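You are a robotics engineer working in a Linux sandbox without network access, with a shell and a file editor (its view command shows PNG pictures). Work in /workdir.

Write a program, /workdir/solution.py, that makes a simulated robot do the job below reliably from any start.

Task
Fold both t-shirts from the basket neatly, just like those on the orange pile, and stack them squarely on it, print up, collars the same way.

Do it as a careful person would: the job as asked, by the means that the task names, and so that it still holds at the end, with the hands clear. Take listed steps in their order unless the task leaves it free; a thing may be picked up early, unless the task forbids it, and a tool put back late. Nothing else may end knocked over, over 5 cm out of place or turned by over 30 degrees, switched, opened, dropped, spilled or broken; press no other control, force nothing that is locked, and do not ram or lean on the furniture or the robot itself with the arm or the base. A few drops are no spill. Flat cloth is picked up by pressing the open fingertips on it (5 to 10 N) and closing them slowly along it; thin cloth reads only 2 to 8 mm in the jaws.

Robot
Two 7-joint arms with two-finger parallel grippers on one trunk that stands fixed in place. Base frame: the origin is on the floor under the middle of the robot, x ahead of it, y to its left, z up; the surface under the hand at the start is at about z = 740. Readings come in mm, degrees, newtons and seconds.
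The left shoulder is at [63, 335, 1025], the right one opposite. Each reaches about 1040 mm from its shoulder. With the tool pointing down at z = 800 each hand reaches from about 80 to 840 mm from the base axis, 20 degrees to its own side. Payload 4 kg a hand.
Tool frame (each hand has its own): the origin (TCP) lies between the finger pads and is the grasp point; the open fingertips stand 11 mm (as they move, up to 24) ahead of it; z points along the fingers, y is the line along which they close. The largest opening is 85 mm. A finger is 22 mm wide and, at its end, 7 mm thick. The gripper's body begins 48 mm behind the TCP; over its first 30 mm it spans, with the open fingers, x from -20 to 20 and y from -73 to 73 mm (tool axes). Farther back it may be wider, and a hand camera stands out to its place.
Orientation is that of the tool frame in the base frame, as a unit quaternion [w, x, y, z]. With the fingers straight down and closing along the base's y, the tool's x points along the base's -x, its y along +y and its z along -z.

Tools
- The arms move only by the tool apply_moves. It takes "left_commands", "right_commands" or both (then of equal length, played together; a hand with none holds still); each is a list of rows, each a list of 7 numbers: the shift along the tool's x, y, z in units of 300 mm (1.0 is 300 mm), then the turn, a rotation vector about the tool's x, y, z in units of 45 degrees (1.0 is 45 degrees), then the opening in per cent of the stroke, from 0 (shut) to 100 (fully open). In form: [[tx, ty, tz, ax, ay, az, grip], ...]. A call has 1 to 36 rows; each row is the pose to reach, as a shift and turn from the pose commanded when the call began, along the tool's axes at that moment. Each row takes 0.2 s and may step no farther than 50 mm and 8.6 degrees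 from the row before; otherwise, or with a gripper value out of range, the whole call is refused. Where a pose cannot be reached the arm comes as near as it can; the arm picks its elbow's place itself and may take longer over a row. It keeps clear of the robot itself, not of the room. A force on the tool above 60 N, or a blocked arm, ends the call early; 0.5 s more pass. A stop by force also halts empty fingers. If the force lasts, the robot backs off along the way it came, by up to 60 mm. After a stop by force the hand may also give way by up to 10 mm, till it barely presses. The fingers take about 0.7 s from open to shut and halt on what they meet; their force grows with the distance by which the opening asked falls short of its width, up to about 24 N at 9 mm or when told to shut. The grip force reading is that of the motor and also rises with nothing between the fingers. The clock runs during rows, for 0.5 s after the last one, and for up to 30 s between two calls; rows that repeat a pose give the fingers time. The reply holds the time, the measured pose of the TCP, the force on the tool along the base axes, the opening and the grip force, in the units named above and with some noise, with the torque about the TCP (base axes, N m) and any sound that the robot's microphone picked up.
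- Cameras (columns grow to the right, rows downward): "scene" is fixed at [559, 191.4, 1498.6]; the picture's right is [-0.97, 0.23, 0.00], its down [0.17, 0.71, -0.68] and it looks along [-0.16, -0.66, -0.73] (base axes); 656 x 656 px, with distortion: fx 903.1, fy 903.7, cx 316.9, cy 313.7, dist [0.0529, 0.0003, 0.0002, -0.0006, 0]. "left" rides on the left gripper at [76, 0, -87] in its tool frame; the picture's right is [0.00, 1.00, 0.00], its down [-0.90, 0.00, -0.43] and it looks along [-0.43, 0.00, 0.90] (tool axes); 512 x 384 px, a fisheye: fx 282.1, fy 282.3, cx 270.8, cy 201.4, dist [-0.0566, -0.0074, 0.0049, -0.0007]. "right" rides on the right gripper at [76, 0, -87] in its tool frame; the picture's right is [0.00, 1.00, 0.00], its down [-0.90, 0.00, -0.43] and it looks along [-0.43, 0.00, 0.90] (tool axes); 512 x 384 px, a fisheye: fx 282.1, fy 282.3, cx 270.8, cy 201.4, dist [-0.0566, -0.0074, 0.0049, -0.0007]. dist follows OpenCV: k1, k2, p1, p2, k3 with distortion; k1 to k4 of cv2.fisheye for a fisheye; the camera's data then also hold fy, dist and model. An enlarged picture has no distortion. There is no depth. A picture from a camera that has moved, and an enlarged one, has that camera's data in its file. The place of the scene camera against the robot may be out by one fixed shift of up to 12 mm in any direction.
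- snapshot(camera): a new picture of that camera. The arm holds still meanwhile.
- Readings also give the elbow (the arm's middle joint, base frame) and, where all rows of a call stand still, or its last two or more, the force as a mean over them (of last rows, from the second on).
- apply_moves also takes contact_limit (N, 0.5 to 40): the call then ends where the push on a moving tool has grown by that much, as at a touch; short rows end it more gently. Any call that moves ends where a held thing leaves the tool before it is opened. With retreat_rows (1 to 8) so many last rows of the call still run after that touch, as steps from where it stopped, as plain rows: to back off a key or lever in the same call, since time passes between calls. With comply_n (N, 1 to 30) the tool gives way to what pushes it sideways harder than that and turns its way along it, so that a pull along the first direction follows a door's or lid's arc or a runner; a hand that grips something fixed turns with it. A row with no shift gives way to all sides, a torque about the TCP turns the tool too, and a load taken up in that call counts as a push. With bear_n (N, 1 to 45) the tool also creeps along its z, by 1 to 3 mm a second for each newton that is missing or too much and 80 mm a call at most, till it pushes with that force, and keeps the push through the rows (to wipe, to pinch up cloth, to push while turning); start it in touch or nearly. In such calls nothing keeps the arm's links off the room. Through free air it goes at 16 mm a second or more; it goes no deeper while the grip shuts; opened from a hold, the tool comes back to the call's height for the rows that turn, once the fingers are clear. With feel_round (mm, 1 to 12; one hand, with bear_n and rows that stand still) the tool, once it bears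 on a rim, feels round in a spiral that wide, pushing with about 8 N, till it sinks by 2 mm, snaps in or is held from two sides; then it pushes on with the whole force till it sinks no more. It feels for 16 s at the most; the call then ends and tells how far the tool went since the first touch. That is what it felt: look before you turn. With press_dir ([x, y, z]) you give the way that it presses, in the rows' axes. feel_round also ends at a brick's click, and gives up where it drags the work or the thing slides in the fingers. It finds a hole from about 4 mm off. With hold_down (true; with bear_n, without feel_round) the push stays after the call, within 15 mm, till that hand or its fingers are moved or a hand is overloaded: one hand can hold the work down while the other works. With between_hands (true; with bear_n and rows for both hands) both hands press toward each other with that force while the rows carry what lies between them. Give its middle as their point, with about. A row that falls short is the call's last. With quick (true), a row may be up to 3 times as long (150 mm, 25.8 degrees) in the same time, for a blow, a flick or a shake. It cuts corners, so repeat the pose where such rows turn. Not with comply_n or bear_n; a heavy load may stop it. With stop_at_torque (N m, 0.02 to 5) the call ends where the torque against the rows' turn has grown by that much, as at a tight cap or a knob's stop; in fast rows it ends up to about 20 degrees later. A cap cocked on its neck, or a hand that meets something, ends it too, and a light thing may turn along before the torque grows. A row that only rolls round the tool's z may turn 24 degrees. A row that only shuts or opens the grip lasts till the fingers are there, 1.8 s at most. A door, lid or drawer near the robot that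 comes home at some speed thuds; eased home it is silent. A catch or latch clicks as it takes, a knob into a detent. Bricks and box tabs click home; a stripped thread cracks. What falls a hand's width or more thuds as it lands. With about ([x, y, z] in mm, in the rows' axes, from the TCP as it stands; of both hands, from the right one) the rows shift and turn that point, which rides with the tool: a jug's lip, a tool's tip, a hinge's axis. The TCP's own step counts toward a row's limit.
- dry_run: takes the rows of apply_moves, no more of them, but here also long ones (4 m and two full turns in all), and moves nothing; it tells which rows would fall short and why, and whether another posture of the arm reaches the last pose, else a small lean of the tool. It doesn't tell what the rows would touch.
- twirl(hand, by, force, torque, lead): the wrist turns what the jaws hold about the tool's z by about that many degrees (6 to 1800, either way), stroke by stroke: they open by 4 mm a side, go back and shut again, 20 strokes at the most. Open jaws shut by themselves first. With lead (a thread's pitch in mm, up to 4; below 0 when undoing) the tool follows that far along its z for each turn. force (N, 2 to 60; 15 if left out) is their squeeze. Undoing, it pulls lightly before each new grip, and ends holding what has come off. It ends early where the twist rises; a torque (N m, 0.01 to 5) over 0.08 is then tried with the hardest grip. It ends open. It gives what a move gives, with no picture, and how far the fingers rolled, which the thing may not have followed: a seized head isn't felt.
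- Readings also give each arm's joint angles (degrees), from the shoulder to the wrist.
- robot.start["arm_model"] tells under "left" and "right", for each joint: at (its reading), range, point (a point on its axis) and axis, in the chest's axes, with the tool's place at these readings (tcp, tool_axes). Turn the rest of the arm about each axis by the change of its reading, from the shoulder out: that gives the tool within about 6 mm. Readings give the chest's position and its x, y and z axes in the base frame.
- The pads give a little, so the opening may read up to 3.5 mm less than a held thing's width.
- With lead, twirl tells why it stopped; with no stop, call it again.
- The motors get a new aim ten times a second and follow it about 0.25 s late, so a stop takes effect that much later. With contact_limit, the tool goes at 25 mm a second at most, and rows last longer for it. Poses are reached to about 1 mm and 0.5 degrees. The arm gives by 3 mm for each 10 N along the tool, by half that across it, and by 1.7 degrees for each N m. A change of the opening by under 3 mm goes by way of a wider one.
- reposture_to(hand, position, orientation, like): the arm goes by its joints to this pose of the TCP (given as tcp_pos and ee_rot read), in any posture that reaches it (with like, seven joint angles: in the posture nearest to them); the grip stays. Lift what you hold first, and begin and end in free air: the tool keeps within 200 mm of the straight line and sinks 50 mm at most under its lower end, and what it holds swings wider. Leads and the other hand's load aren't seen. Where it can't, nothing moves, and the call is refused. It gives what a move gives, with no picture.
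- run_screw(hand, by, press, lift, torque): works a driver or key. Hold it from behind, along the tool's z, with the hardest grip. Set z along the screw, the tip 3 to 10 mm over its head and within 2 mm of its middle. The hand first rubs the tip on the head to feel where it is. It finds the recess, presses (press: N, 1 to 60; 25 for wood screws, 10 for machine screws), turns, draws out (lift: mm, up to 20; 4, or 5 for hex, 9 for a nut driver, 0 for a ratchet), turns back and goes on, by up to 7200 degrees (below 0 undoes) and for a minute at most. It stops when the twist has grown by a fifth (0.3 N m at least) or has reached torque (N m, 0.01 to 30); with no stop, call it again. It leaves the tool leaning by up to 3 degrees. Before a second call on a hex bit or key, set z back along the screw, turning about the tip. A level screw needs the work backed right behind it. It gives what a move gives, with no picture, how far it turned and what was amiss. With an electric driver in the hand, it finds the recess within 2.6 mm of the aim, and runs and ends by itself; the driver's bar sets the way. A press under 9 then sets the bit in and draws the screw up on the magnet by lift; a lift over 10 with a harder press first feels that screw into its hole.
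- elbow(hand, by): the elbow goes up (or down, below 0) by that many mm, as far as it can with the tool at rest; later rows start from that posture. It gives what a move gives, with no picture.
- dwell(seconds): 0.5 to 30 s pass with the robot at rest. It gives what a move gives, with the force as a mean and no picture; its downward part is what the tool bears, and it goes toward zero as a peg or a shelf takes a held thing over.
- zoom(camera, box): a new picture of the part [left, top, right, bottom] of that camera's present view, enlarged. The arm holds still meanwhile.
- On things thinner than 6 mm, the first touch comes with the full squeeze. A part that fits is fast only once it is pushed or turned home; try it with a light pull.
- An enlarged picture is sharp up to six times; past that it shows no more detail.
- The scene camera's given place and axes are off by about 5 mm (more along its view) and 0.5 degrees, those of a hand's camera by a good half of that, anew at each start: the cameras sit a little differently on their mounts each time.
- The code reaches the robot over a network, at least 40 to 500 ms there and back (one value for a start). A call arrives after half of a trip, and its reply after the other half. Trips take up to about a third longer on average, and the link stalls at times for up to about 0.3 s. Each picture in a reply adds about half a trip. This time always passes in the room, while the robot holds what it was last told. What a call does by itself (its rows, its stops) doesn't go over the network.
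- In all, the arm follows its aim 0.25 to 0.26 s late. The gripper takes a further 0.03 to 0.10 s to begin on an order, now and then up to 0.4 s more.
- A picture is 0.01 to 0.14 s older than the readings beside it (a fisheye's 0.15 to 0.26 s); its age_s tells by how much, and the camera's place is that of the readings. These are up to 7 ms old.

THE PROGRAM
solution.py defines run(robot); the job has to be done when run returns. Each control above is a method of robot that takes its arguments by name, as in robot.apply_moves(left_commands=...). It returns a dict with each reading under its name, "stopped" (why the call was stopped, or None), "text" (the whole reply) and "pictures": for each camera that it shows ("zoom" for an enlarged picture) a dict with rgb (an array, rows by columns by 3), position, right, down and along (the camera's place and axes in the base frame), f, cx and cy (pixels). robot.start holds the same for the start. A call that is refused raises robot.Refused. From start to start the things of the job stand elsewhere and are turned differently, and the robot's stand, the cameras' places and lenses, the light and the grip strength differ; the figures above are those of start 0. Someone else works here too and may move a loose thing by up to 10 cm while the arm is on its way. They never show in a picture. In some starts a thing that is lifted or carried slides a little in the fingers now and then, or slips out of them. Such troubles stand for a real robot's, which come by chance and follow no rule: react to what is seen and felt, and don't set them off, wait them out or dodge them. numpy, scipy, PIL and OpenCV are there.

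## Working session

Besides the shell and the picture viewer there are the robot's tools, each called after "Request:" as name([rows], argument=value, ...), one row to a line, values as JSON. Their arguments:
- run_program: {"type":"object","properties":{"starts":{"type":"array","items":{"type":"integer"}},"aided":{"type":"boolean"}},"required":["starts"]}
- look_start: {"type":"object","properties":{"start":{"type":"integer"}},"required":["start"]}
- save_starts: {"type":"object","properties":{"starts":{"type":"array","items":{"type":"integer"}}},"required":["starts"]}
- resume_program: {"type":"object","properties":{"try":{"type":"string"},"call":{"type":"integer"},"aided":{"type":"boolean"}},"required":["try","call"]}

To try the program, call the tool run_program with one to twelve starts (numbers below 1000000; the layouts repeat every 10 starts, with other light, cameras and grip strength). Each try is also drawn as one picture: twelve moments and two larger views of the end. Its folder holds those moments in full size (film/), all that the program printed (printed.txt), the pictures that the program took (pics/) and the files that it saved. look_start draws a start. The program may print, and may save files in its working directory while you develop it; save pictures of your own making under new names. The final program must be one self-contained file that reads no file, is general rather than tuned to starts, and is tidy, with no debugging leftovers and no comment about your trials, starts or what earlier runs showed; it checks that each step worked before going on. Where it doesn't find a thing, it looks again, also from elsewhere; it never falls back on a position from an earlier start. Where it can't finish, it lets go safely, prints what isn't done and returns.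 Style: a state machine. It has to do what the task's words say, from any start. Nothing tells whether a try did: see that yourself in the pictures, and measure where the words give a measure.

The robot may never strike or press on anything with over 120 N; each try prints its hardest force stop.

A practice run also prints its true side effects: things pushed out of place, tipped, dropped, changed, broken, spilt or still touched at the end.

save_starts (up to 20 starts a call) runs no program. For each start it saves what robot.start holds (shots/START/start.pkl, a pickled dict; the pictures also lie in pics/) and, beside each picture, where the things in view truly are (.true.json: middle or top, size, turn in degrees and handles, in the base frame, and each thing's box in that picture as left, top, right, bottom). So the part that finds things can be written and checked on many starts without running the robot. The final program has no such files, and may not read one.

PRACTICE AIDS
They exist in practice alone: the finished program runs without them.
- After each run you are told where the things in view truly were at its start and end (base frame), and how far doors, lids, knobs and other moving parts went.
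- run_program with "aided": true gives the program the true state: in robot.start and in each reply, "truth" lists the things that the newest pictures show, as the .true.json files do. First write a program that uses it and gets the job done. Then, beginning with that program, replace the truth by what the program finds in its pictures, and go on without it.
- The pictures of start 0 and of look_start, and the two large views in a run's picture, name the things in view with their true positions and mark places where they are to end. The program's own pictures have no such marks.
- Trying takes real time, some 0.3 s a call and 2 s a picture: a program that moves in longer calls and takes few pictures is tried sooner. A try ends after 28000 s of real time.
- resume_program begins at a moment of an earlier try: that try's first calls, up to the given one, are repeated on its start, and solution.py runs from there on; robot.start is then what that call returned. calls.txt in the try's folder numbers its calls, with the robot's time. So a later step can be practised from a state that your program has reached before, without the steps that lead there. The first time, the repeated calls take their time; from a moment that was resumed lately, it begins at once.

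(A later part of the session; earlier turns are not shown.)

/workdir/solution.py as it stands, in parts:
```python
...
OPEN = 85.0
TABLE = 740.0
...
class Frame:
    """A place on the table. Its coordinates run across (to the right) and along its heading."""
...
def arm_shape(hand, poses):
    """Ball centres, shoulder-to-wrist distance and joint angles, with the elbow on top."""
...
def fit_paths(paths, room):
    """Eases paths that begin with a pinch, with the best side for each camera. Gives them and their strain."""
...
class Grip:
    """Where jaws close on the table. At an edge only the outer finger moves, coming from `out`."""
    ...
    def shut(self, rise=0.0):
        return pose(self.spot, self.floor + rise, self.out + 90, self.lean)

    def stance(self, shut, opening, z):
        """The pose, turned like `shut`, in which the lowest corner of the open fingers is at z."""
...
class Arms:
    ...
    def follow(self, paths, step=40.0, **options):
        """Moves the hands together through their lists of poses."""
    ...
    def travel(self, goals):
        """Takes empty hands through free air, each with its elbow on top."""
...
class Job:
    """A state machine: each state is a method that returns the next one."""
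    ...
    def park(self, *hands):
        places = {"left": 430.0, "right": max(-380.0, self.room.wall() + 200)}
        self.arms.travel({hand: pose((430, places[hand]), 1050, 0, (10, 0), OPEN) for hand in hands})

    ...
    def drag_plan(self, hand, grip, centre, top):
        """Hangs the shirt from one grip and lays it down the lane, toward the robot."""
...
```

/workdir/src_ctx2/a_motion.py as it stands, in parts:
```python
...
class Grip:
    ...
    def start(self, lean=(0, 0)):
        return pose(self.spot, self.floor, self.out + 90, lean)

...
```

View /workdir/view/b.png

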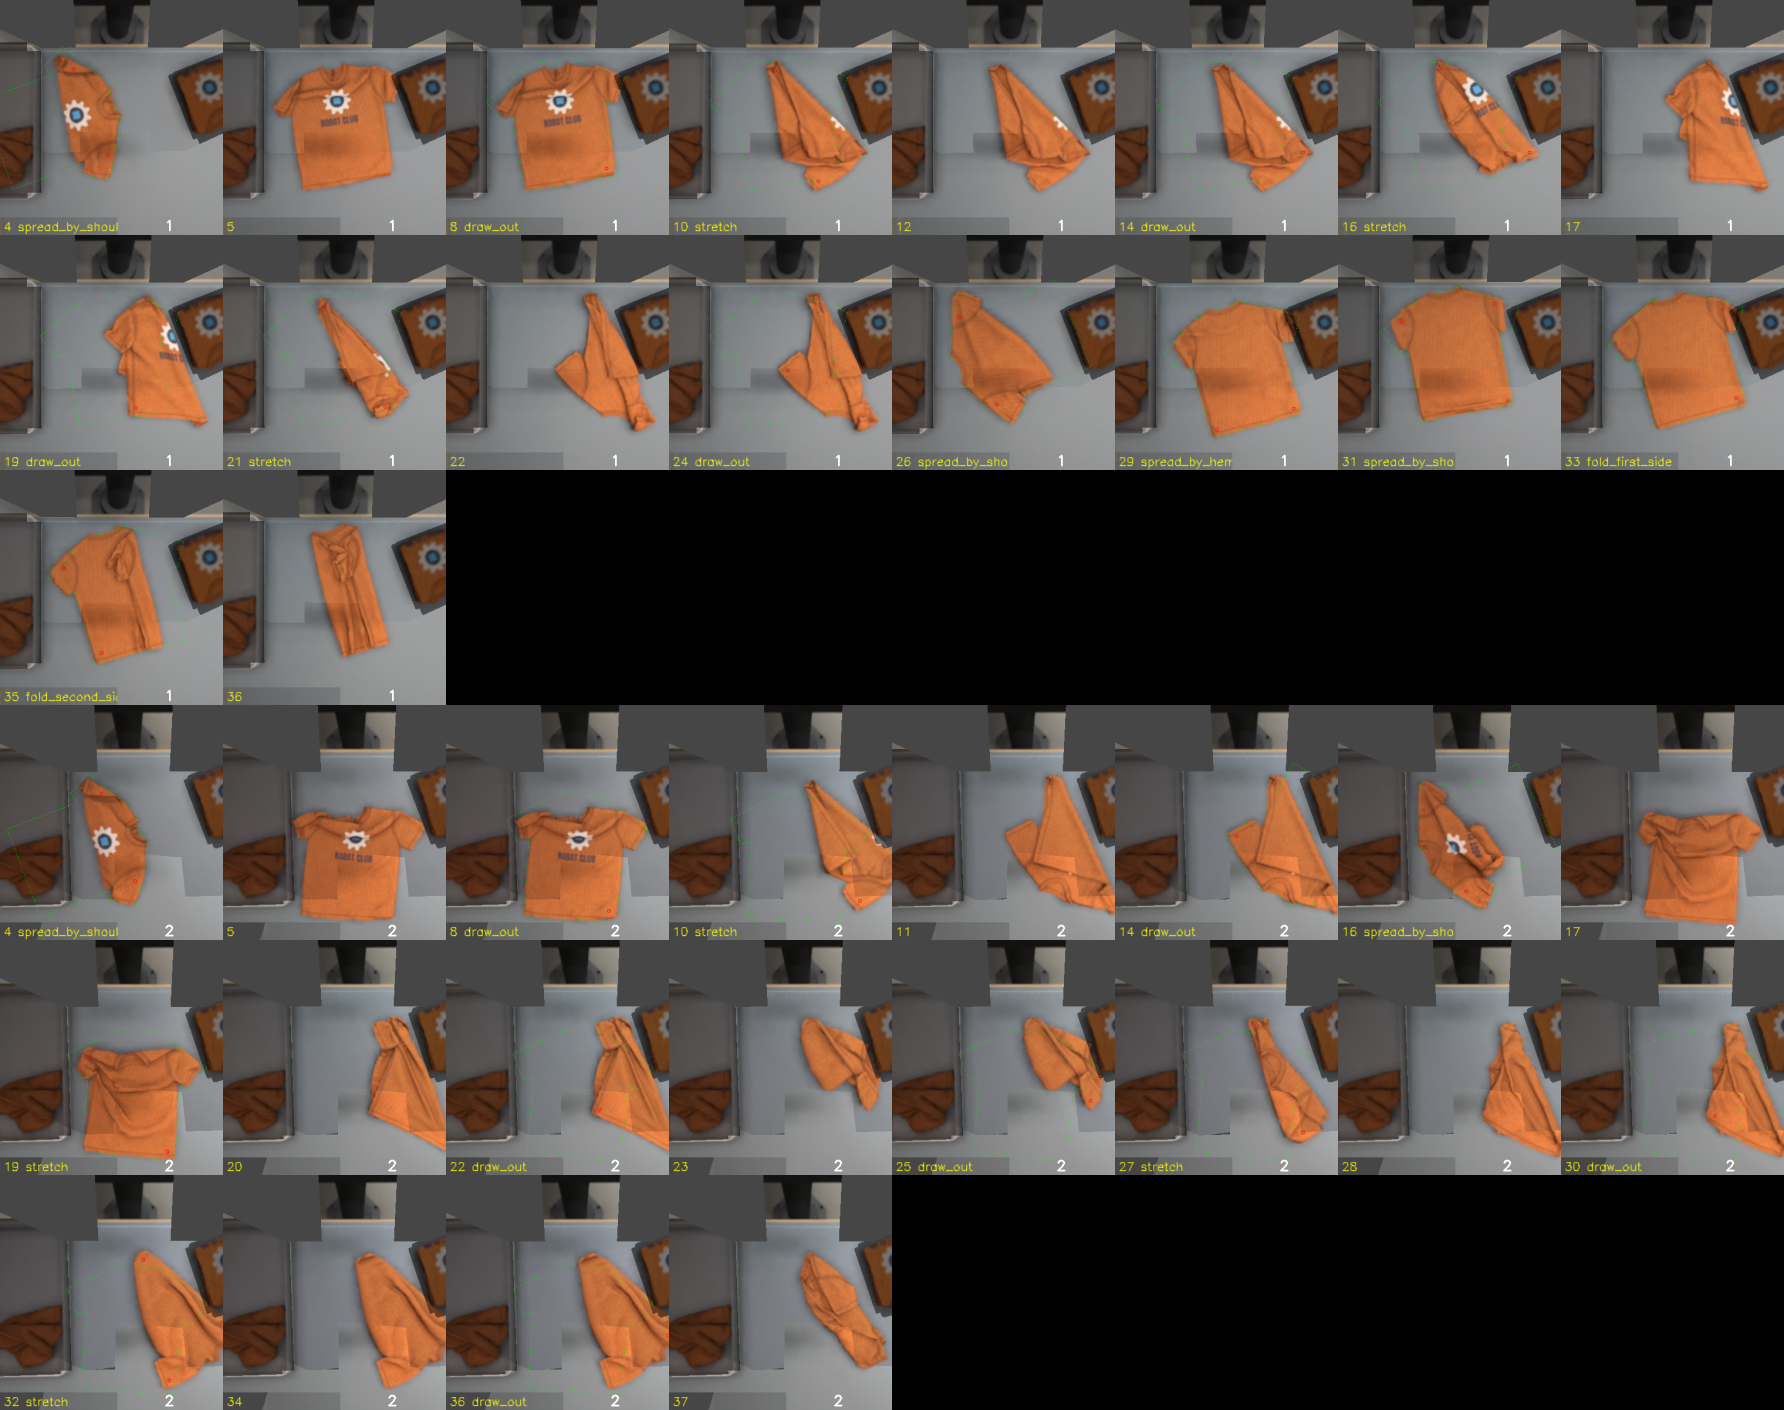

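View /workdir/view/c.png

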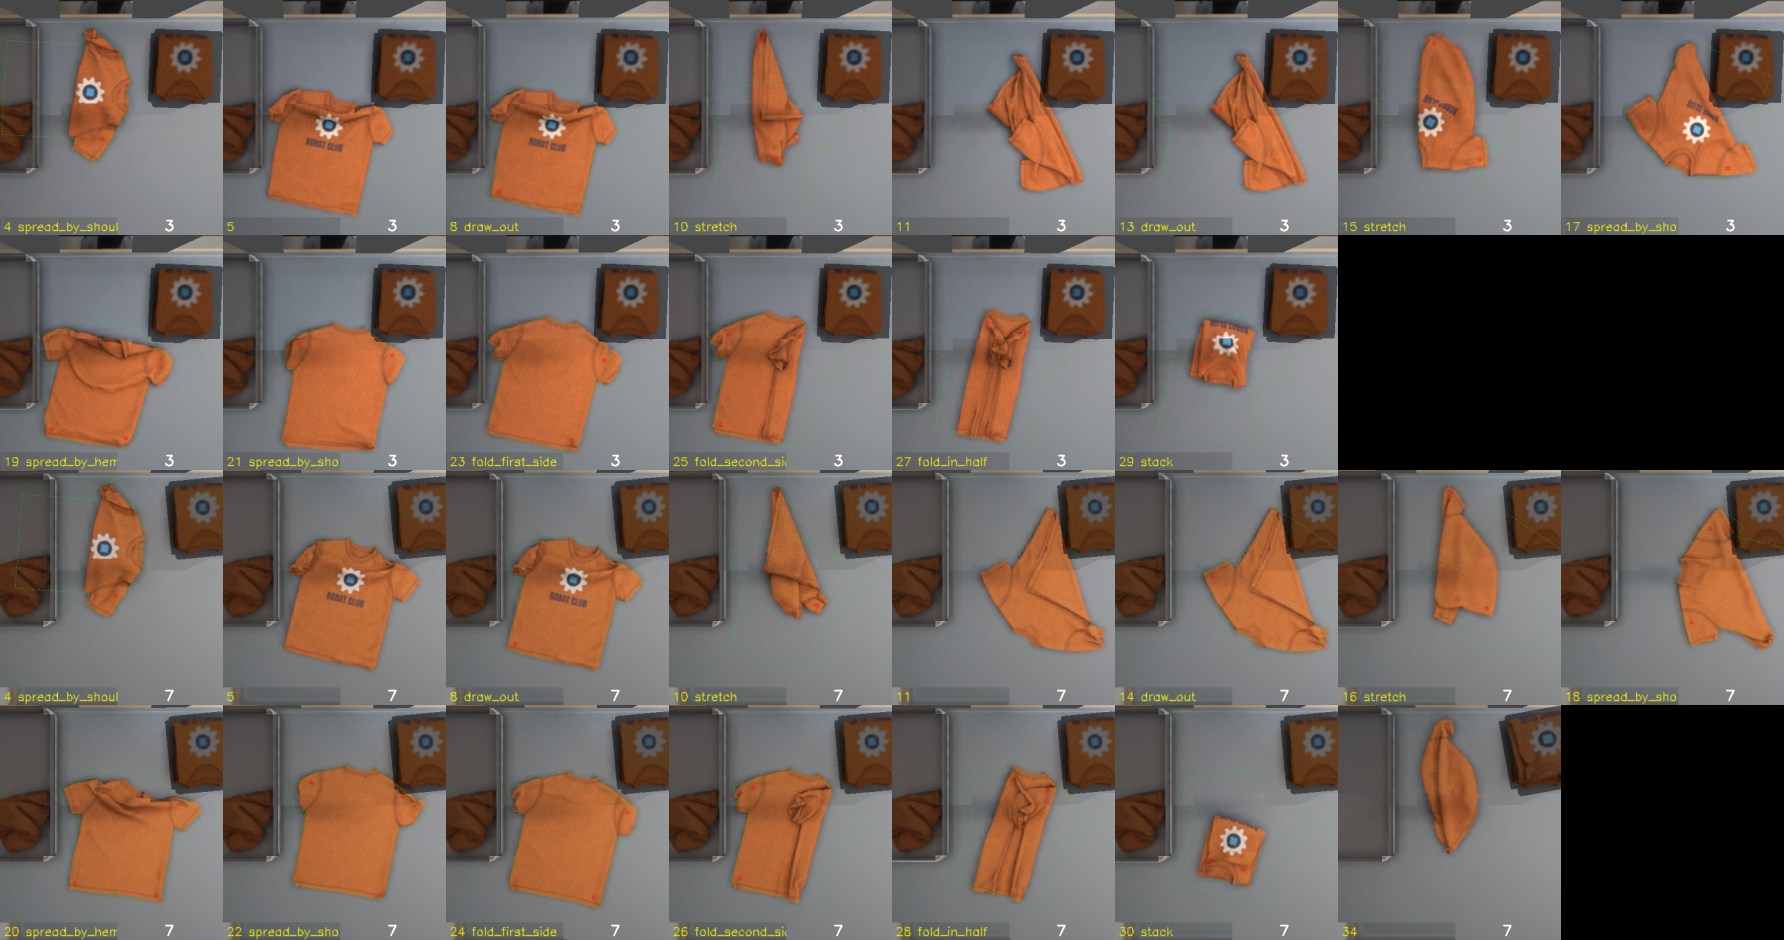

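View /workdir/view/a.png

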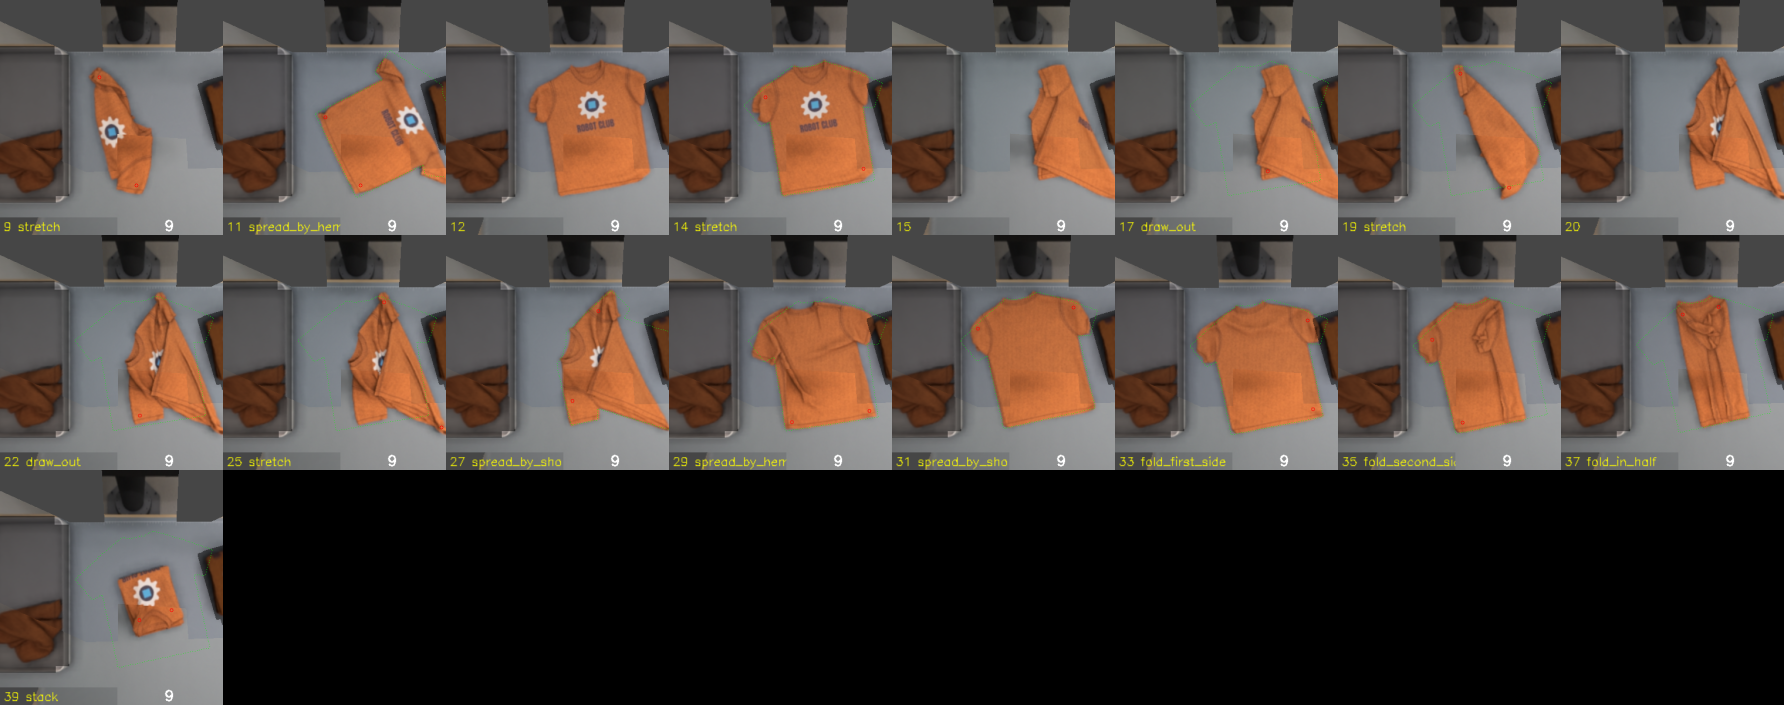

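```bash
cd /workdir && for s in 0 1 2 3 7; do grep -m1 "  hem" runs/018_start$s/log.txt | cut -c1-220; done; grep -n -B3 SETBACK runs/018_start9/log.txt | cut -c1-330 | head -24; grep -n -B2 SETBACK runs/018_start1/log.txt | cut -c1-420;  grep -n -B3 SETBACK runs/018_start2/log.txt | cut -c1-420; ls runs/018_start3/pics | tail -8; cat dev/mont.py | head -20
```

```text
  hem Frame(([433.8,  53.3]), angle=167.29) 0.52 top Frame(([ 444.4, -349.7]), angle=89.39) 0.85 body 0.42 sleeves 0.37 print False long [446.6]
  hem Frame(([ 392.3, -233. ]), angle=97.56) 0.52 top Frame(([ 682.1, -431.1]), angle=109.88) 0.91 body 0.55 sleeves 0.25 print False long [449.8]
  hem Frame(([460.7, -81.8]), angle=326.30) 0.48 top Frame(([ 761.5, -339.7]), angle=110.81) 0.94 body 0.51 sleeves 0.62 print False long [455.5]
  hem Frame(([ 496.1, -165.5]), angle=79.52) 0.53 top Frame(([ 487.1, -406.3]), angle=86.87) 0.91 body 0.55 sleeves 0.37 print False long [452.3]
  hem Frame(([449. ,  41.5]), angle=162.29) 0.51 top Frame(([ 431. , -356.8]), angle=85.57) 0.90 body 0.54 sleeves 0.29 print False long [452.]
23-  54.5: 9 rows 2.5s/34   | r [ 570.3 -353.2  754.7   90.2    0.2    4.7] err [0.3 1.  1. ] o 4.5 F [ 0.4 -0.5  0.1]
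24-  63.2: 36 rows 8.7s/107   | r [ 704.7   50.8 1020.4  120.5   30.4   34.3] err [ 0.3  0.8 -3. ] o 4.1 F [-0.2 -0.8 -0.8]
25-  66.8: 10 rows 3.6s/40 stopped in row 10 (right hand): the arm was blocked (upper arm on something outside); the commanded pose is now the measured one  | r [442.4 -77.5 776.5 122.2  13.   29.4] err [32.4 42.5 18.5] o 4.1 F [0.1 0.3 0.1] the right upper arm leant on something, up to 62 N hardest press of base, trunk or arm s
26:SETBACK a move fell short
27-== 3 recover t=67 real=265
28-  68.0: 2 rows 1.2s/13   | l [ 430.4  431.4 1050.1   -0.1   10.2    0.1] err [0.4 1.4 0.1] o 85.2 F [-0.2 -0.7 -0.1] hardest press of base, trunk or arm so far: 61 N stops so far: 1
29-  70.1: 8 rows 2.1s/18 stopped in row 7 (right hand): the arm was blocked; the commanded pose is now the measured one  | r [426.4 -88.4 795.8 122.3  13.   29.4] err [  0.2   5.1 -90. ] o 30.4 F [-0.8 -0.2  0.5] the right upper arm leant on something, up to 18 N hardest press of base, trunk or arm so far: 61 N stops so far: 2 
30:SETBACK a move fell short
31-== 4 recover t=70 real=296
32-  71.1: 2 rows 1.0s/2   | l [ 430.6  431.5 1050.    -0.1   10.2    0.1] err [ 0.3  0.7 -0.1] o 85.2 F [-0.2  0.5 -0.1] the right upper arm leant on something, up to 7 N hardest press of base, trunk or arm so far: 61 N stops so far: 2
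33-  72.2: 3 rows 1.1s/1 stopped in row 2 (right hand): the arm was blocked (upper arm on something outside); the commanded pose is now the measured one  | r [418.4 -77.7 814.5 123.6  11.8  29.9] err [ -8.   10.7 -60.5] o 84.6 F [-1.3  2.4 -0.5] the right upper arm leant on something, up to 50 N hardest press of base, trunk or a
34:SETBACK a move fell short
35-== 5 recover t=72 real=299
36-  73.3: 2 rows 1.1s/1   | l [ 430.4  431.  1050.3   -0.1   10.2    0.1] err [-0.1 -0.2  0.3] o 85.2 F [-0.2  0.   0.2] the right upper arm leant on something, up to 17 N hardest press of base, trunk or arm so far: 61 N stops so far: 3
37-  74.3: 3 rows 1.0s/1 stopped in row 2 (right hand): the arm was blocked; the commanded pose is now the measured one  | r [414.9 -71.9 827.  124.4  11.2  30. ] err [ -3.5   5.9 -48. ] o 84.6 F [ 0.2 -0.1 -0.2] the right upper arm leant on something, up to 27 N hardest press of base, trunk or arm so far: 61 N stops so far: 4 s
38:SETBACK a move fell short
39-== 6 recover t=74 real=301
40-  75.4: 2 rows 1.1s/1   | l [ 430.2  431.3 1050.2   -0.1   10.2    0.1] err [-0.2  0.2  0. ] o 85.2 F [-0.3 -1.4 -0.3] the right upper arm leant on something, up to 13 N hardest press of base, trunk or arm so far: 61 N stops so far: 4
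41-  77.3: 3 rows 1.9s/3 stopped in row 2 (right hand): the arm was blocked (upper arm on something outside); the commanded pose is now the measured one  | r [406.9 -52.1 838.9 125.7  10.4  30.5] err [ -7.9  19.8 -36.1] o 84.6 F [-0.2 -0.3  0.5] the right upper arm leant on something, up to 42 N hardest press of base, trunk or a
42:SETBACK a move fell short
--
170-  368.1: 3 rows 1.3s/5   | l [821.9  47.4 751.5 238.6  25.8   9.7] err [0.3 0.4 2.1] o 37.9 F [ 0.1 -0.3  2. ] hardest press of base, trunk or arm so far: 61 N stops so far: 5
171-  369.2: 2 rows 1.1s/5   | l [822.6  47.  751.6 238.6  26.2   9.6] err [1. 0. 4.] o 37.9 F [-2.2  1.8  6.1] hardest press of base, trunk or arm so far: 61 N stops so far: 5
172-  371.9: 9 rows 2.7s/19   | l [804.1  56.7 751.1 238.5  26.4   9.6] err [-0.6 -0.1 -1.8] o 0.0 F [0.1 0.9 0.2] hardest press of base, trunk or arm so far: 61 N stops so far: 5
87-  216.5: 2 rows 1.1s/11   | l [826.3  85.5 751.2 262.9  13.2 -23.5] err [0.9 0.5 5.1] o 38.1 F [-1.3  0.4  5.6] | r [412.3 -61.3 740.3 100.6   0.4   0.1] err [1.5 0.3 3.4] o 37.8 F [ 0.2 -0.8  8.5]
88-  219.1: 9 rows 2.6s/25   | l [806.2  88.  752.  263.   12.8 -23.2] err [-0.1  0.1  0.3] o 0.2 F [ 0.   0.5 -0.3] | r [429.1 -58.8 747.8 100.9  -0.2  -0. ] err [-0.3 -0.8 -0.7] o 3.4 F [-0.5  0.9 -0.9]
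89:SETBACK a hand has no cloth
--
212-  510.7: 27 rows 7.0s/67   | l [ 787.5  210.  1123.5  -75.1   27.    -7.9] err [-0.1 -2.3  2.5] o 2.2 F [-0.2 -0.2 -0.2] | r [ 869.8  -98.1 1121.7  -75.1   38.2   26.8] err [-0.6 -1.3  0.7] o 2.7 F [-0.2 -0.2 -1.1]
213-  514.9: 14 rows 4.2s/30 stopped in row 13 (right hand): the arm was blocked (upper arm on something outside); the commanded pose is now the measured one  | l [477.9 129.6 795.1 -89.7  25.   -2.9] err [53.6 14.6 38.1] o 2.2 F [-1.   4.5  0.6] | r [ 562.9 -178.6  803.7  -59.4   31.5   21.7] err [55.7 15.5 46.7] o 2.7 F [-2.6 -2.9 -5.5] the right upper arm leant on something, up to 71 N hardest press of base, trunk
214:SETBACK a move fell short
259-  640.9: 2 rows 1.1s/6   | l [907.6 151.7 753.1 254.5  29.5  -1.9] err [1.4 0.3 3.4] o 38.5 F [-0.2  1.6  2.4] | r [460.9  61.4 742.6 113.3  -4.3  10.5] err [1.1 0.  3.6] o 38.3 F [-1.2 -1.8  3.8]
260-  642.1: 2 rows 1.2s/8   | l [905.9 151.2 749.5 254.5  29.5  -1.9] err [-0.3 -0.2  1.5] o 39.3 F [-0.9  1.1  4.1] | r [461.3  61.5 742.4 113.3  -4.1  10.7] err [1.4 0.2 4.7] o 38.3 F [-0.3 -1.9  5.7]
261-  644.7: 9 rows 2.6s/17   | l [886.2 156.  746.  254.5  29.1  -1.6] err [-1.  -0.6 -3. ] o 0.1 F [0.1 0.  1.1] | r [476.8  67.7 748.6 112.9  -4.6  10.7] err [-0.7 -0.8  0.1] o 3.0 F [0.2 0.4 0.2]
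262:SETBACK a hand has no cloth
248_right.json
248_right.png
251_left.json
251_left.png
261_left.json
261_left.png
262_right.json
262_right.png
#!/usr/bin/env python3
"""mont.py out cols height files..."""
import sys,cv2,numpy as np,os
out,cols,H=sys.argv[1],int(sys.argv[2]),int(sys.argv[3])
ims=[]
for f in sys.argv[4:]:
    a=cv2.imread(f)
    if a is None: continue
    a=cv2.resize(a,(int(a.shape[1]*H/a.shape[0]),H),interpolation=cv2.INTER_AREA)
    parts=f.split('/')
    lab=(parts[1].split('_')[-1]+' ' if parts[0]=='runs' else '')+os.path.basename(f)[:-4]
    cv2.putText(a,lab,(3,14),0,.45,(0,0,0),3);cv2.putText(a,lab,(3,14),0,.45,(0,255,255),1)
    ims.append(a)
rows=[np.hstack(ims[i:i+cols]) for i in range(0,len(ims),cols)]
W=max(r.shape[1] for r in rows)
cv2.imwrite(out,np.vstack([np.pad(r,((0,0),(0,W-r.shape[1]),(0,0))) for r in rows]))
```

```bash
cd /workdir && ls runs/018_start9; sed -n 14,24p runs/018_start9/calls.txt | cut -c1-250; sed -n 14,25p runs/018_start9/log.txt | cut -c1-700; sed -n 43,52p runs/018_start9/log.txt | cut -c1-400; sed -n 200,220p runs/018_start1/log.txt | cut -c1-330
```

```text
calls.txt
film
film.png
log.txt
pics
printed.txt
s08.png
s10.png
s12.png
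s13.png
s15.png
s16.png
s18.png
s20.png
s21.png
s24.png
s26.png
s28.png
s30.png
s32.png
s34.png
s36.png
s38.png
solution.py
truth.txt
14 36.0 s reposture_to
15 36.4 s snapshot
16 39.0 s reposture_to
17 45.6 s reposture_to
18 47.7 s apply_moves
19 50.7 s apply_moves
20 52.0 s apply_moves
21 54.5 s apply_moves
22 63.2 s apply_moves
23 66.8 s apply_moves
24 68.0 s apply_moves
  32.8: travel 4.3s/3 right [ 681. -248. 1090.    0.   15.    0.   85.] [ 9. 33.  0. 51.  2. 81. -9.] [8.7, 32.9, -0.1, 51.1, 2.5, 81.2, -8.7] 
  36.0: travel 3.2s/2 right [ 461. -248. 1090.    0.   15.    0.   85.] [ 15.   2.   0.  94.   4.  69. -16.] [12.3, 1.7, -2.4, 94.4, 4.2, 69.3, -15.6] 
  basket 3.05 Frame(([ 614., -320.]), angle=0)
  plan 0.1 0.1 Frame(([ 410., -120.]), angle=30) {'right': (([ 570., -354.]), 0, ([90.,  0.,  5.]))}
  39.0: travel 3.0s/2 left [ 430.  430. 1050.    0.   10.    0.   85.] [-18.   3.   0. 100.  -3.  68.  19.] [-12.3, 2.4, 6.2, 99.8, -3.7, 68.0, 19.6] 
  45.6: travel 6.6s/8 right [ 589.  -354.   878.3   90.5    0.2    4.7   38. ] [-6. 37.  0. 81. -5. 62. 99.] [-6.8, 37.1, -2.1, 81.5, -3.8, 61.5, 97.3] 
  47.7: 3 rows 2.1s/2   | r [ 589.4 -354.8  811.4   90.4    0.2    4.8] err [ 0.4 -0.8  2. ] o 38.0 F [-0.2  0.4  0.9]
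  50.7: 2 rows 3.0s/9   | r [ 589.7 -353.8  753.9   90.4    0.2    4.8] err [0.7 0.2 2.5] o 38.0 F [ 0.5 -1.1  0. ]
  52.0: 3 rows 1.3s/14   | r [ 590.6 -353.9  747.1   90.4    0.1    4.7] err [1.6 0.1 3.7] o 38.0 F [-1.1  0.1  4.4]
  54.5: 9 rows 2.5s/34   | r [ 570.3 -353.2  754.7   90.2    0.2    4.7] err [0.3 1.  1. ] o 4.5 F [ 0.4 -0.5  0.1]
  63.2: 36 rows 8.7s/107   | r [ 704.7   50.8 1020.4  120.5   30.4   34.3] err [ 0.3  0.8 -3. ] o 4.1 F [-0.2 -0.8 -0.8]
  66.8: 10 rows 3.6s/40 stopped in row 10 (right hand): the arm was blocked (upper arm on something outside); the commanded pose is now the measured one  | r [442.4 -77.5 776.5 122.2  13.   29.4] err [32.4 42.5 18.5] o 4.1 F [0.1 0.3 0.1] the right upper arm leant on something, up to 62 N hardest press of base, trunk or arm so far: 61 N stops so far: 1 stopped in row 10 (right hand): the arm was blocked (upper arm on something outside); the commanded pose is now the measured one
== 7 recover t=77 real=304
  78.3: 2 rows 1.0s/1   | l [ 430.3  431.1 1050.6   -0.1   10.2    0.1] err [ 0.  -0.1  0.4] o 85.2 F [-0.2  0.4 -0.5] hardest press of base, trunk or arm so far: 61 N stops so far: 5
  80.2: 2 rows 1.9s/2   | r [405.9 -53.5 876.1 125.7  10.3  30.6] err [-1.  -1.4  1.1] o 84.6 F [ 0.3 -0.3 -1.1] hardest press of base, trunk or arm so far: 61 N stops so far: 5
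== 8 inspect t=80 real=307
  81.9: travel 1.7s/2 left [ 534.1  382.1 1090.     0.    15.     0.    85. ] [-8. 11.  0. 84. -2. 70.  8.] [-5.6, 10.7, 2.5, 84.1, -2.4, 70.5, 8.5] 
  pile [(Frame(([559.8, 381.5]), angle=16.32), ([173.4, 203.6]), ([528.8, 372.4]))]
  90.5: travel 8.6s/9 right [ 469.    55.7 1090.     0.    14.     0.    85. ] [ 50.  27.   0.  60.  11.  84. -50.] [49.3, 27.4, -0.3, 59.7, 10.9, 84.0, -49.6] 
  92.8: travel 2.3s/2 right [ 749.    55.7 1090.     0.    33.8    7.    85. ] [ 35.  46.   0.  36.  14.  67. -37.] [35.0, 45.8, 2.1, 35.5, 11.7, 66.9, -35.4] 
  basket 2.73 Frame(([ 616., -318.]), angle=0)
  hem Frame(([602.2, -51.4]), angle=352.35) 0.51 top Frame(([ 748.5, -317. ]), angle=111.77) 0.75 body 0.39 sleeves 0.33 print False long [452.9]
  479.9: travel 3.3s/3 right [ 735.   -36.8 1090.     0.    26.3    1.9   85. ] [ 28.  43.   0.  36.  11.  76. -28.] [28.3, 43.8, 0.8, 35.1, 9.9, 77.2, -28.1] 
  basket 2.66 Frame(([ 606., -412.]), angle=0)
  hem Frame(([537.4,   9.8]), angle=320.05) 0.60 top Frame(([490.1, 195.5]), angle=291.82) 0.89 body 0.50 sleeves 0.91 print False long [486.2]
== 26 spread_by_shoulders t=480 real=1872
  plan 0.9 0.5 Frame(([800.,  50.]), angle=195) {'left': (([ 469., -191.]), -99, ([-9., 12., -5.])), 'right': (([766., -65.]), -38, ([52., 22., 29.]))}
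  488.1: travel 8.2s/6 left [ 466.3 -207.3  877.3   -8.8   12.3   -4.8   32. ] [ 57.  48.   0.  61.   9.  60. -52.] [56.8, 48.4, 0.6, 60.7, 8.2, 60.6, -51.1] 
  494.0: travel 5.9s/5 right [779.4 -74.1 879.9  52.5  21.9  29.3  32. ] [  9.  51.   0.  66. -38.  42.  68.] [9.6, 51.0, 1.2, 65.9, -39.7, 42.2, 68.3] 
  495.4: 3 rows 1.4s/1   | l [ 467.3 -209.1  809.3   -8.7   12.2   -4.7] err [ 1.  -1.7  1. ] o 32.0 F [-0.2  0.   0.9] | r [780.4 -74.6 811.6  52.4  22.1  29.4] err [ 1.  -0.5  0.7] o 31.9 F [0.1 0.4 0.2]
  498.5: 2 rows 3.1s/7   | l [ 468.  -208.4  751.4   -8.8   12.2   -4.7] err [ 1.7 -1.   1.1] o 32.0 F [-0.7 -0.9  0.8] | r [781.2 -73.4 752.6  52.4  22.1  29.3] err [ 1.8  0.6 -0.3] o 31.9 F [-0.2 -0.6 -0.5]
  499.9: 3 rows 1.4s/8   | l [ 467.5 -207.7  744.5   -8.7   12.3   -4.7] err [ 1.2 -0.3  2.2] o 32.5 F [-0.7  0.2  2.4] | r [781.1 -74.  747.   52.3  22.2  29.4] err [1.7 0.1 2.1] o 31.9 F [-0.6  0.   3.9]
  501.1: 2 rows 1.2s/8   | l [ 467.6 -207.7  744.4   -8.8   12.4   -4.8] err [ 1.3 -0.3  3.8] o 32.5 F [ 0.9 -0.2  6.8] | r [781.1 -74.  746.9  52.3  22.2  29.4] err [1.7 0.1 3.3] o 31.9 F [-0.9 -0.7  4.4]
  503.7: 9 rows 2.6s/23   | l [ 468.1 -191.2  748.8   -9.    12.1   -4.6] err [-0.5  0.2 -1.5] o 2.2 F [ 0.5 -0.4 -0.6] | r [766.4 -64.7 753.   52.5  21.9  29.1] err [-0.1  0.  -0.1] o 2.7 F [ 1.7  1.1 -0.7]
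  510.7: 27 rows 7.0s/67   | l [ 787.5  210.  1123.5  -75.1   27.    -7.9] err [-0.1 -2.3  2.5] o 2.2 F [-0.2 -0.2 -0.2] | r [ 869.8  -98.1 1121.7  -75.1   38.2   26.8] err [-0.6 -1.3  0.7] o 2.7 F [-0.2 -0.2 -1.1]
  514.9: 14 rows 4.2s/30 stopped in row 13 (right hand): the arm was blocked (upper arm on something outside); the commanded pose is now the measured one  | l [477.9 129.6 795.1 -89.7  25.   -2.9] err [53.6 14.6 38.1] o 2.2 F [-1.   4.5  0.6] | r [ 562.9 -178.6  803.7  -59.4   31.5   21.7] err [55.7 15.5 46.7] o 2.7 F [-2.6 -2.9
SETBACK a move fell short
== 27 recover t=515 real=2029
  519.6: 8 rows 4.7s/27   | l [483.3 125.4 917.3 -90.4  24.7  -3.5] err [-0.  -4.8 -0.9] o 85.0 F [-0.8  0.8 -0.9] | r [ 563.4 -185.5  925.8  -60.    32.    21.4] err [ 0.2 -6.  -2.9] o 85.3 F [-0.2 -1.   0.2] the right upper arm leant on something, up to 45 N hardest press of base, trunk or arm so far: 62 N stops so far: 1
== 28 inspect t=520 real=2056
  522.8: travel 3.2s/4 left [ 492.5  288.5 1090.     0.    15.     0.    85. ] [ 7.  5.  0. 91.  2. 69. -7.] [9.6, 4.9, 3.5, 90.9, 1.3, 69.4, -6.3] 
  pile []
  527.7: travel 4.9s/5 right [ 455.   -36.8 1090.     0.    14.     0.    85. ] [ 43.  16.   0.  77.  10.  77. -44.] [42.3, 16.0, -0.8, 76.8, 10.0, 77.1, -44.4] 
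```

View /workdir/runs/018_start9/film.png

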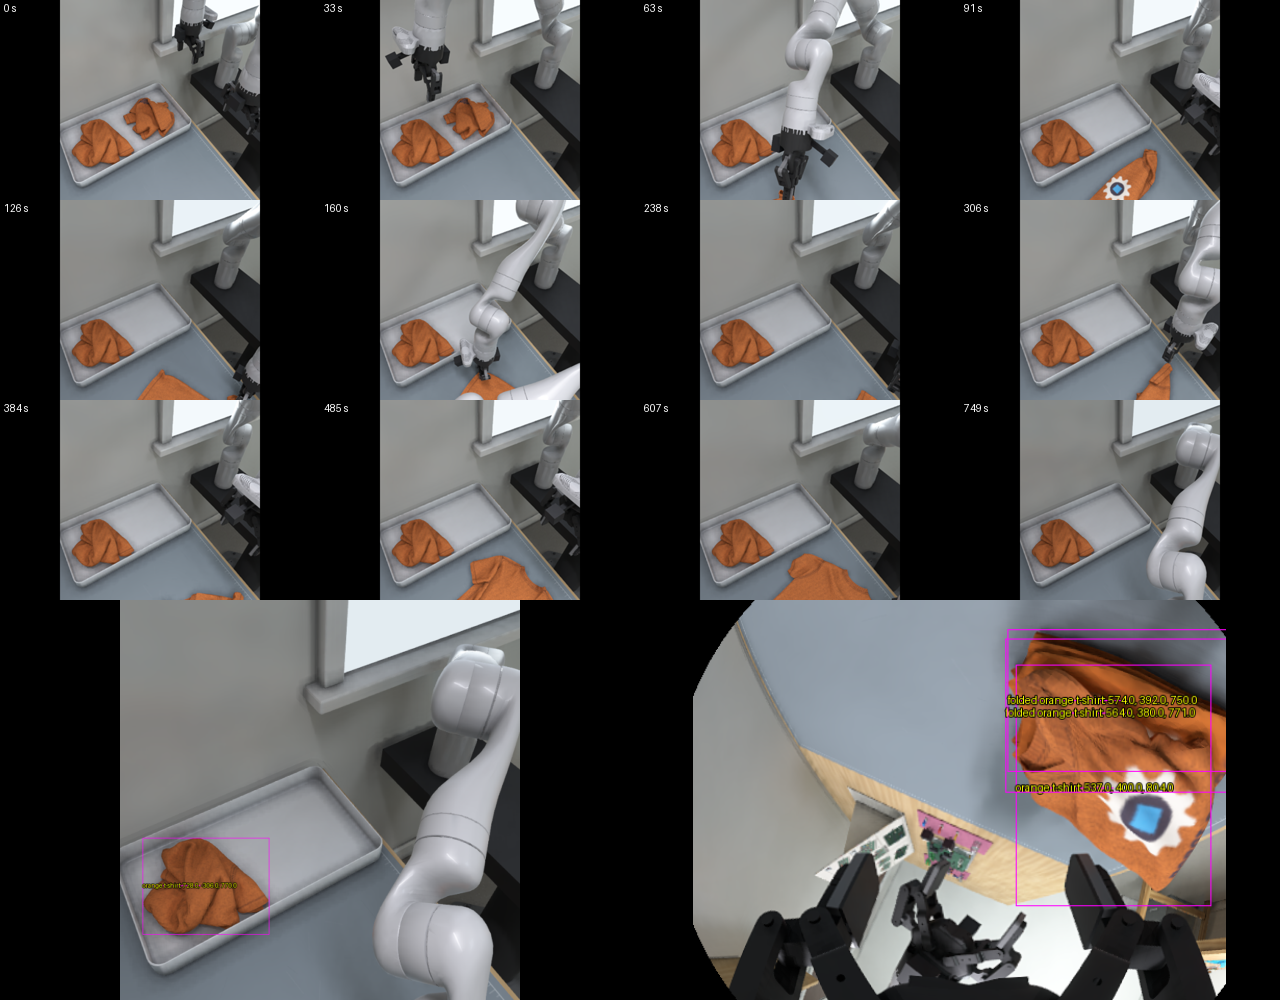

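```bash
cd /workdir && cat mk.sh build.py && cat > /tmp/test_tail.py <<'EOF'

def run(robot):
    job = Job(robot); room, arms = job.room, job.arms
    room.basket = Frame(np.array([614., -320]), 0); room.pile = Frame(np.array([560., 381]), 16); room.edge = 364
    print({k: [j for j in v] if isinstance(v, list) else v for k, v in robot.start["arm_model"]["right"].items()}, file=open("model.txt", "w"))
    arms.follow({"left": [np.r_[420, 250, 1080, arms.aim["left"][3:6], OPEN]], "right": [np.r_[max(arms.aim["right"][0], 380), -300, 1080, arms.aim["right"][3:6], OPEN]]})
    job.park("left")
    grip = Grip(np.array([570., -354]), 0, 38, floor=TABLE + 4)
    grips, paths, frame = job.drag_plan("right", grip, np.array([489., -316]), TABLE + 580)
    paths, worst = fit_paths({"right": [grip.stance(grip.shut(), grip.width, grip.floor), *paths["right"]]}, room)
    path = paths["right"][1:]; path[0, 2] += 30; path[-1, 2] += 20
    out = open("elbow.txt", "w")
    print(path, file=out)
    def show(tag):
        r = arms.reply
        print(tag, arms.aim["right"][:6].round(), "elbow", np.round(r["right_elbow"]), "top", arm_shape("right", arms.aim["right"])[0][0, 16].round(), "q", np.round(r["right_joint angles"]), arm_shape("right", arms.aim["right"])[2][0].round(), r["stopped"] or "", file=out, flush=True)
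    for chunk in (3, 36):
        arms.travel({"right": path[0]})
        show("begin")
        play = arms.play
        def chunks(ps, options):
            for i in range(0, len(ps["right"]), chunk):
                try: play({"right": ps["right"][i:i + chunk]}, options)
                finally: show(chunk)
        arms.play = chunks
        try: arms.follow({"right": path[1:]}, step=46)
        except Setback: pass
        arms.play = play
        arms.reply = robot.elbow(hand="right", by=200); show("elbow"); print(arms.reply["text"][-300:], file=out)
        arms.follow({"right": [arms.aim["right"] + [0, 0, 150, 0, 0, 0, 0]]})
    print(robot.dry_run(right_commands=[[0, 0, -.1, 0, 0, 0, 0], [0, 0.1, -.2, 0, 0, 0, 0]]), file=out)
EOF
./mk.sh && cat /tmp/test_tail.py >> solution.py
```

```text
#!/bin/sh
cd /workdir && python3 build.py "$@" src/a_motion.py src/b_vision.py src/c_job.py
#!/usr/bin/env python3
"""build.py [--final] parts..."""
import sys,re
final='--final' in sys.argv
parts=[a for a in sys.argv[1:] if not a.startswith('--')]
t='\n'.join(open(p).read() for p in parts)
if final: t='\n'.join(l for l in t.split('\n') if not l.rstrip().endswith('#D'))
open('/workdir/solution.py','w').write(t); compile(t,'s','exec')
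```

Request:
run_program(starts=[5], aided=true)

```text
start 5: the program ran to its end; ended at 77 s after 26 calls; force stops 0; side effects: none; picture: runs/019_start5/film.png
truly, at the start (base frame, mm): orange t-shirt middle [571.0, -463.0, 770.0], its own corners (two of the hem, then the upper outer ends) [[553.0, -455.0, 745.0], [587.0, -514.0, 745.0], [609.0, -550.0, 749.0], [505.0, -390.0, 745.0]], the middle of its top edge [571.0, -578.0, 745.0], 24% lying open; orange t-shirt middle [332.0, -470.0, 766.0], its own corners (two of the hem, then the upper outer ends) [[383.0, -464.0, 749.0], [364.0, -472.0, 746.0], [294.0, -413.0, 745.0], [416.0, -549.0, 745.0]], the middle of its top edge [284.0, -515.0, 746.0], 23% lying open; shirt basket middle [456.0, -479.0, 765.0], turned -90.0 degrees; folded orange t-shirt middle [407.0, 216.0, 771.0], turned -70.0 degrees; folded orange t-shirt middle [416.0, 225.0, 750.0], turned -72.0 degrees
truly, at the end (base frame, mm): orange t-shirt middle [571.0, -463.0, 770.0], its own corners (two of the hem, then the upper outer ends) [[553.0, -455.0, 745.0], [587.0, -514.0, 745.0], [609.0, -550.0, 749.0], [505.0, -390.0, 745.0]], the middle of its top edge [571.0, -578.0, 745.0], 24% lying open; orange t-shirt middle [332.0, -470.0, 766.0], its own corners (two of the hem, then the upper outer ends) [[383.0, -464.0, 749.0], [364.0, -472.0, 746.0], [294.0, -413.0, 745.0], [416.0, -549.0, 745.0]], the middle of its top edge [284.0, -515.0, 746.0], 23% lying open; folded orange t-shirt middle [407.0, 216.0, 771.0], turned -70.0 degrees; folded orange t-shirt middle [416.0, 225.0, 750.0], turned -72.0 degrees; shirt basket middle [456.0, -479.0, 765.0], turned -90.0 degrees
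```

```bash
cd /workdir && cat runs/019_start5/elbow.txt | cut -c1-260; cat runs/019_start5/model.txt | cut -c1-1500
```

```text
[[ 570.  -354.   864.    90.     7.2    5.     0. ]
 [ 529.5 -335.  1040.    90.    16.2    9.6    0. ]
 [ 489.  -316.  1320.    90.    30.3   15.     0. ]
 [ 791.1  100.  1305.   120.    52.9   34.3    0. ]
 [ 851.7  135.  1230.   120.    53.7   39.7    0. ]
 [ 817.   115.  1140.   120.    37.9   36.4    0. ]
 [ 479.3  -80.   790.   120.    15.5   29.5    0. ]
 [ 410.  -120.   778.   120.    10.7   29.3    0. ]]
begin [ 570. -354.  864.   90.    7.    5.] elbow [ 275. -361. 1384.] top [ 279. -355. 1383.] q [ -7.  32.  -0.  96.  -8.  47. 102.] [ -6.  32.   0.  95.  -8.  47. 102.] 
3 [ 540. -340.  996.   90.   14.    8.] elbow [ 169. -358. 1431.] top [ 170. -346. 1431.] q [-11.  15.  -3.  96. -11.  56. 103.] [ -8.  15.   0.  96. -12.  57. 104.] 
3 [ 518. -330. 1120.   90.   20.   11.] elbow [  93. -341. 1444.] top [  95. -336. 1445.] q [-14.   5.  -4.  88. -15.  69. 104.] [-10.   5.   0.  88. -15.  69. 104.] 
3 [ 501. -321. 1240.   90.   26.   13.] elbow [  60. -336. 1446.] top [  59. -330. 1446.] q [-15.  -0.  -2.  74. -19.  83. 102.] [-13.  -0.  -0.  75. -19.  82. 101.] 
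3 [ 514. -281. 1319.   92.   32.   17.] elbow [  63. -337. 1448.] top [  61. -330. 1446.] q [-12.   1.  -4.  62. -20.  88.  96.] [ -8.   0.   0.  63. -20.  86.  97.] 
3 [ 590. -177. 1315.  100.   38.   21.] elbow [  99. -338. 1443.] top [  99. -325. 1444.] q [ -2.   6. -11.  63. -14.  71.  91.] [  7.   5.   0.  64. -16.  71.  93.] 
3 [ 665.  -73. 1311.  108.   43.   26.] elbow [ 165. -323. 1434.] top [ 157. -299. 1434.] q [  8.  14. -15.  60.  -6.  56.  88.] [ 18.  14.   0.  60. -12.  57.  92.] 
3 [ 741.   31. 1308.  115.   49.   31.] elbow [ 240. -278. 1402.] top [ 227. -251. 1403.] q [ 18.  27. -14.  49.   3.  47.  87.] [25. 26.  0. 49. -8. 47. 92.] 
3 [ 811.  112. 1280.  120.   53.   36.] elbow [ 308. -231. 1348.] top [ 294. -203. 1351.] q [ 24.  40. -14.  37.   6.  40.  89.] [28. 39.  0. 37. -8. 40. 94.] 
3 [ 840.  128. 1200.  120.   48.   39.] elbow [ 351. -225. 1313.] top [ 331. -195. 1317.] q [ 21.  47. -18.  36.   3.  36.  93.] [ 27.  46.   0.  37. -18.  37. 101.] 
3 [ 789.   99. 1111.  120.   36.   36.] elbow [ 342. -256. 1326.] top [ 319. -213. 1335.] q [ 16.  44. -23.  49.   0.  39.  95.] [ 24.  43.   0.  50. -24.  41. 107.] 
3 [ 704.   50. 1023.  120.   30.   34.] elbow [ 312. -308. 1362.] top [ 277. -240. 1375.] q [  6.  37. -29.  78.  -3.  26.  99.] [ 23.  34.   0.  78. -38.  31. 124.] 
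3 [620.   1. 936. 120.  25.  32.] elbow [ 303. -348. 1368.] top [ 260. -256. 1388.] q [ -3.  36. -35.  98.  -4.  16. 103.] [ 20.  30.   0.  99. -56.  25. 147.] 
3 [536. -48. 848. 120.  19.  31.] elbow [ 316. -382. 1354.] top [ 271. -264. 1383.] q [-10.  39. -39. 115.  -2.   4. 106.] [ 17.  32.   0. 116. -83.  23. 179.] 
3 [ 445. -100.  784.  120.   13.   29.] elbow [ 329. -418. 1337.] top [ 295. -279. 1371.] q [-17.  43. -40. 129.   3.  -4. 107.] [ 12.  35.   0. 131.  78. -26.  27.] 
3 [ 410. -120.  778.  120.   11.   29.] elbow [ 325. -441. 1335.] top [ 295. -291. 1372.] q [-22.  43. -42. 134.   5.  -5. 107.] [  9.  34.   0. 135.  78. -27.  30.] 
elbow [ 410. -120.  778.  120.   11.   29.] elbow [ 298. -329. 1374.] top [ 295. -291. 1372.] q [  2.  35.  -9. 134.  78. -23.  31.] [  9.  34.   0. 135.  78. -27.  30.] 
ing: 0.0
right_finger_force: 17.8
right_joint angles: [2.0, 34.6, -8.8, 134.5, 78.5, -22.8, 30.8]
right_elbow: [298.5, -329.1, 1373.5]
right hand out of reach, approached as far as the arm can: row 1
chest position: [-0.0, -0.1, 1024.7]
chest axes: [[1.0, 0.0, 0.0], [0.0, 1.0, 0.0], [0.0, 0.0, 1.0]]
begin [ 570. -354.  864.   90.    7.    5.] elbow [ 278. -362. 1383.] top [ 279. -355. 1383.] q [ -7.  32.  -1.  96.  -7.  46. 101.] [ -6.  32.   0.  95.  -8.  47. 102.] 
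36 [620.   1. 936. 120.  25.  32.] elbow [ 296. -343. 1374.] top [ 260. -256. 1388.] q [ -1.  34. -34.  99.  -5.  15. 103.] [ 20.  30.   0.  99. -56.  25. 147.] 
36 [ 410. -120.  778.  120.   11.   29.] elbow [ 321. -440. 1336.] top [ 295. -291. 1372.] q [-21.  43. -42. 134.   4.  -5. 108.] [  9.  34.   0. 135.  78. -27.  30.] 
elbow [ 410. -120.  778.  120.   11.   29.] elbow [ 300. -322. 1372.] top [ 295. -291. 1372.] q [  3.  34.  -7. 135.  78. -24.  32.] [  9.  34.   0. 135.  78. -27.  30.] 
ing: 0.0
right_finger_force: 17.5
right_joint angles: [3.4, 34.5, -7.4, 135.2, 77.5, -23.5, 31.6]
right_elbow: [299.7, -321.9, 1372.3]
right hand out of reach, approached as far as the arm can: row 1
chest position: [-0.0, -0.1, 1024.7]
chest axes: [[1.0, 0.0, 0.0], [0.0, 1.0, 0.0], [0.0, 0.0, 1.0]]
{'stopped': None, 'text': 'every row is in reach', 'every row is in reach': '', 'truth': [{'name': 'orange t-shirt', 'centre': [571.0, -463.0, 770.0], 'corners': [[471.0, -372.0, 751.0], [537.0, -573.0, 752.0], [682.0, -498.0, 749.0], [633.0, -384.0, 775.0]], 
{'at': [-6.37, 8.29, 31.13, 103.34, -4.56, 69.6, -141.15], 'range': [[-175.0, 175.0], [-126.0, 126.0], [-175.0, 175.0], [2.0, 145.0], [-175.0, 175.0], [-117.0, 117.0], [-175.0, 175.0]], 'point': [[60.0, -330.0, -128.4], [59.4, -335.3, 0.0], [88.9, -345.0, 208.2], [122.9, -343.3, 415.9], [278.9, -460.8, 342.8], [356.4, -522.9, 305.8], [356.5, -522.7, 138.4]], 'axis': [[0.0, 0.0, 1.0], [0.1109, 0.9938, 0.0], [-0.1434, 0.016, -0.9895], [0.6033, 0.794, -0.0746], [-0.7302, 0.5876, 0.3485], [0.6269, 0.7791, 0.0], [-0.0001, 0.0001, 1.0]], 'slides': [False, False, False, False, False, False, False], 'tcp': [356.5, -522.8, -3.7], 'tool_axes': [[-1.0, -0.0004, -0.0001], [-0.0004, 1.0, -0.0001], [0.0001, -0.0001, -1.0]]}
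```

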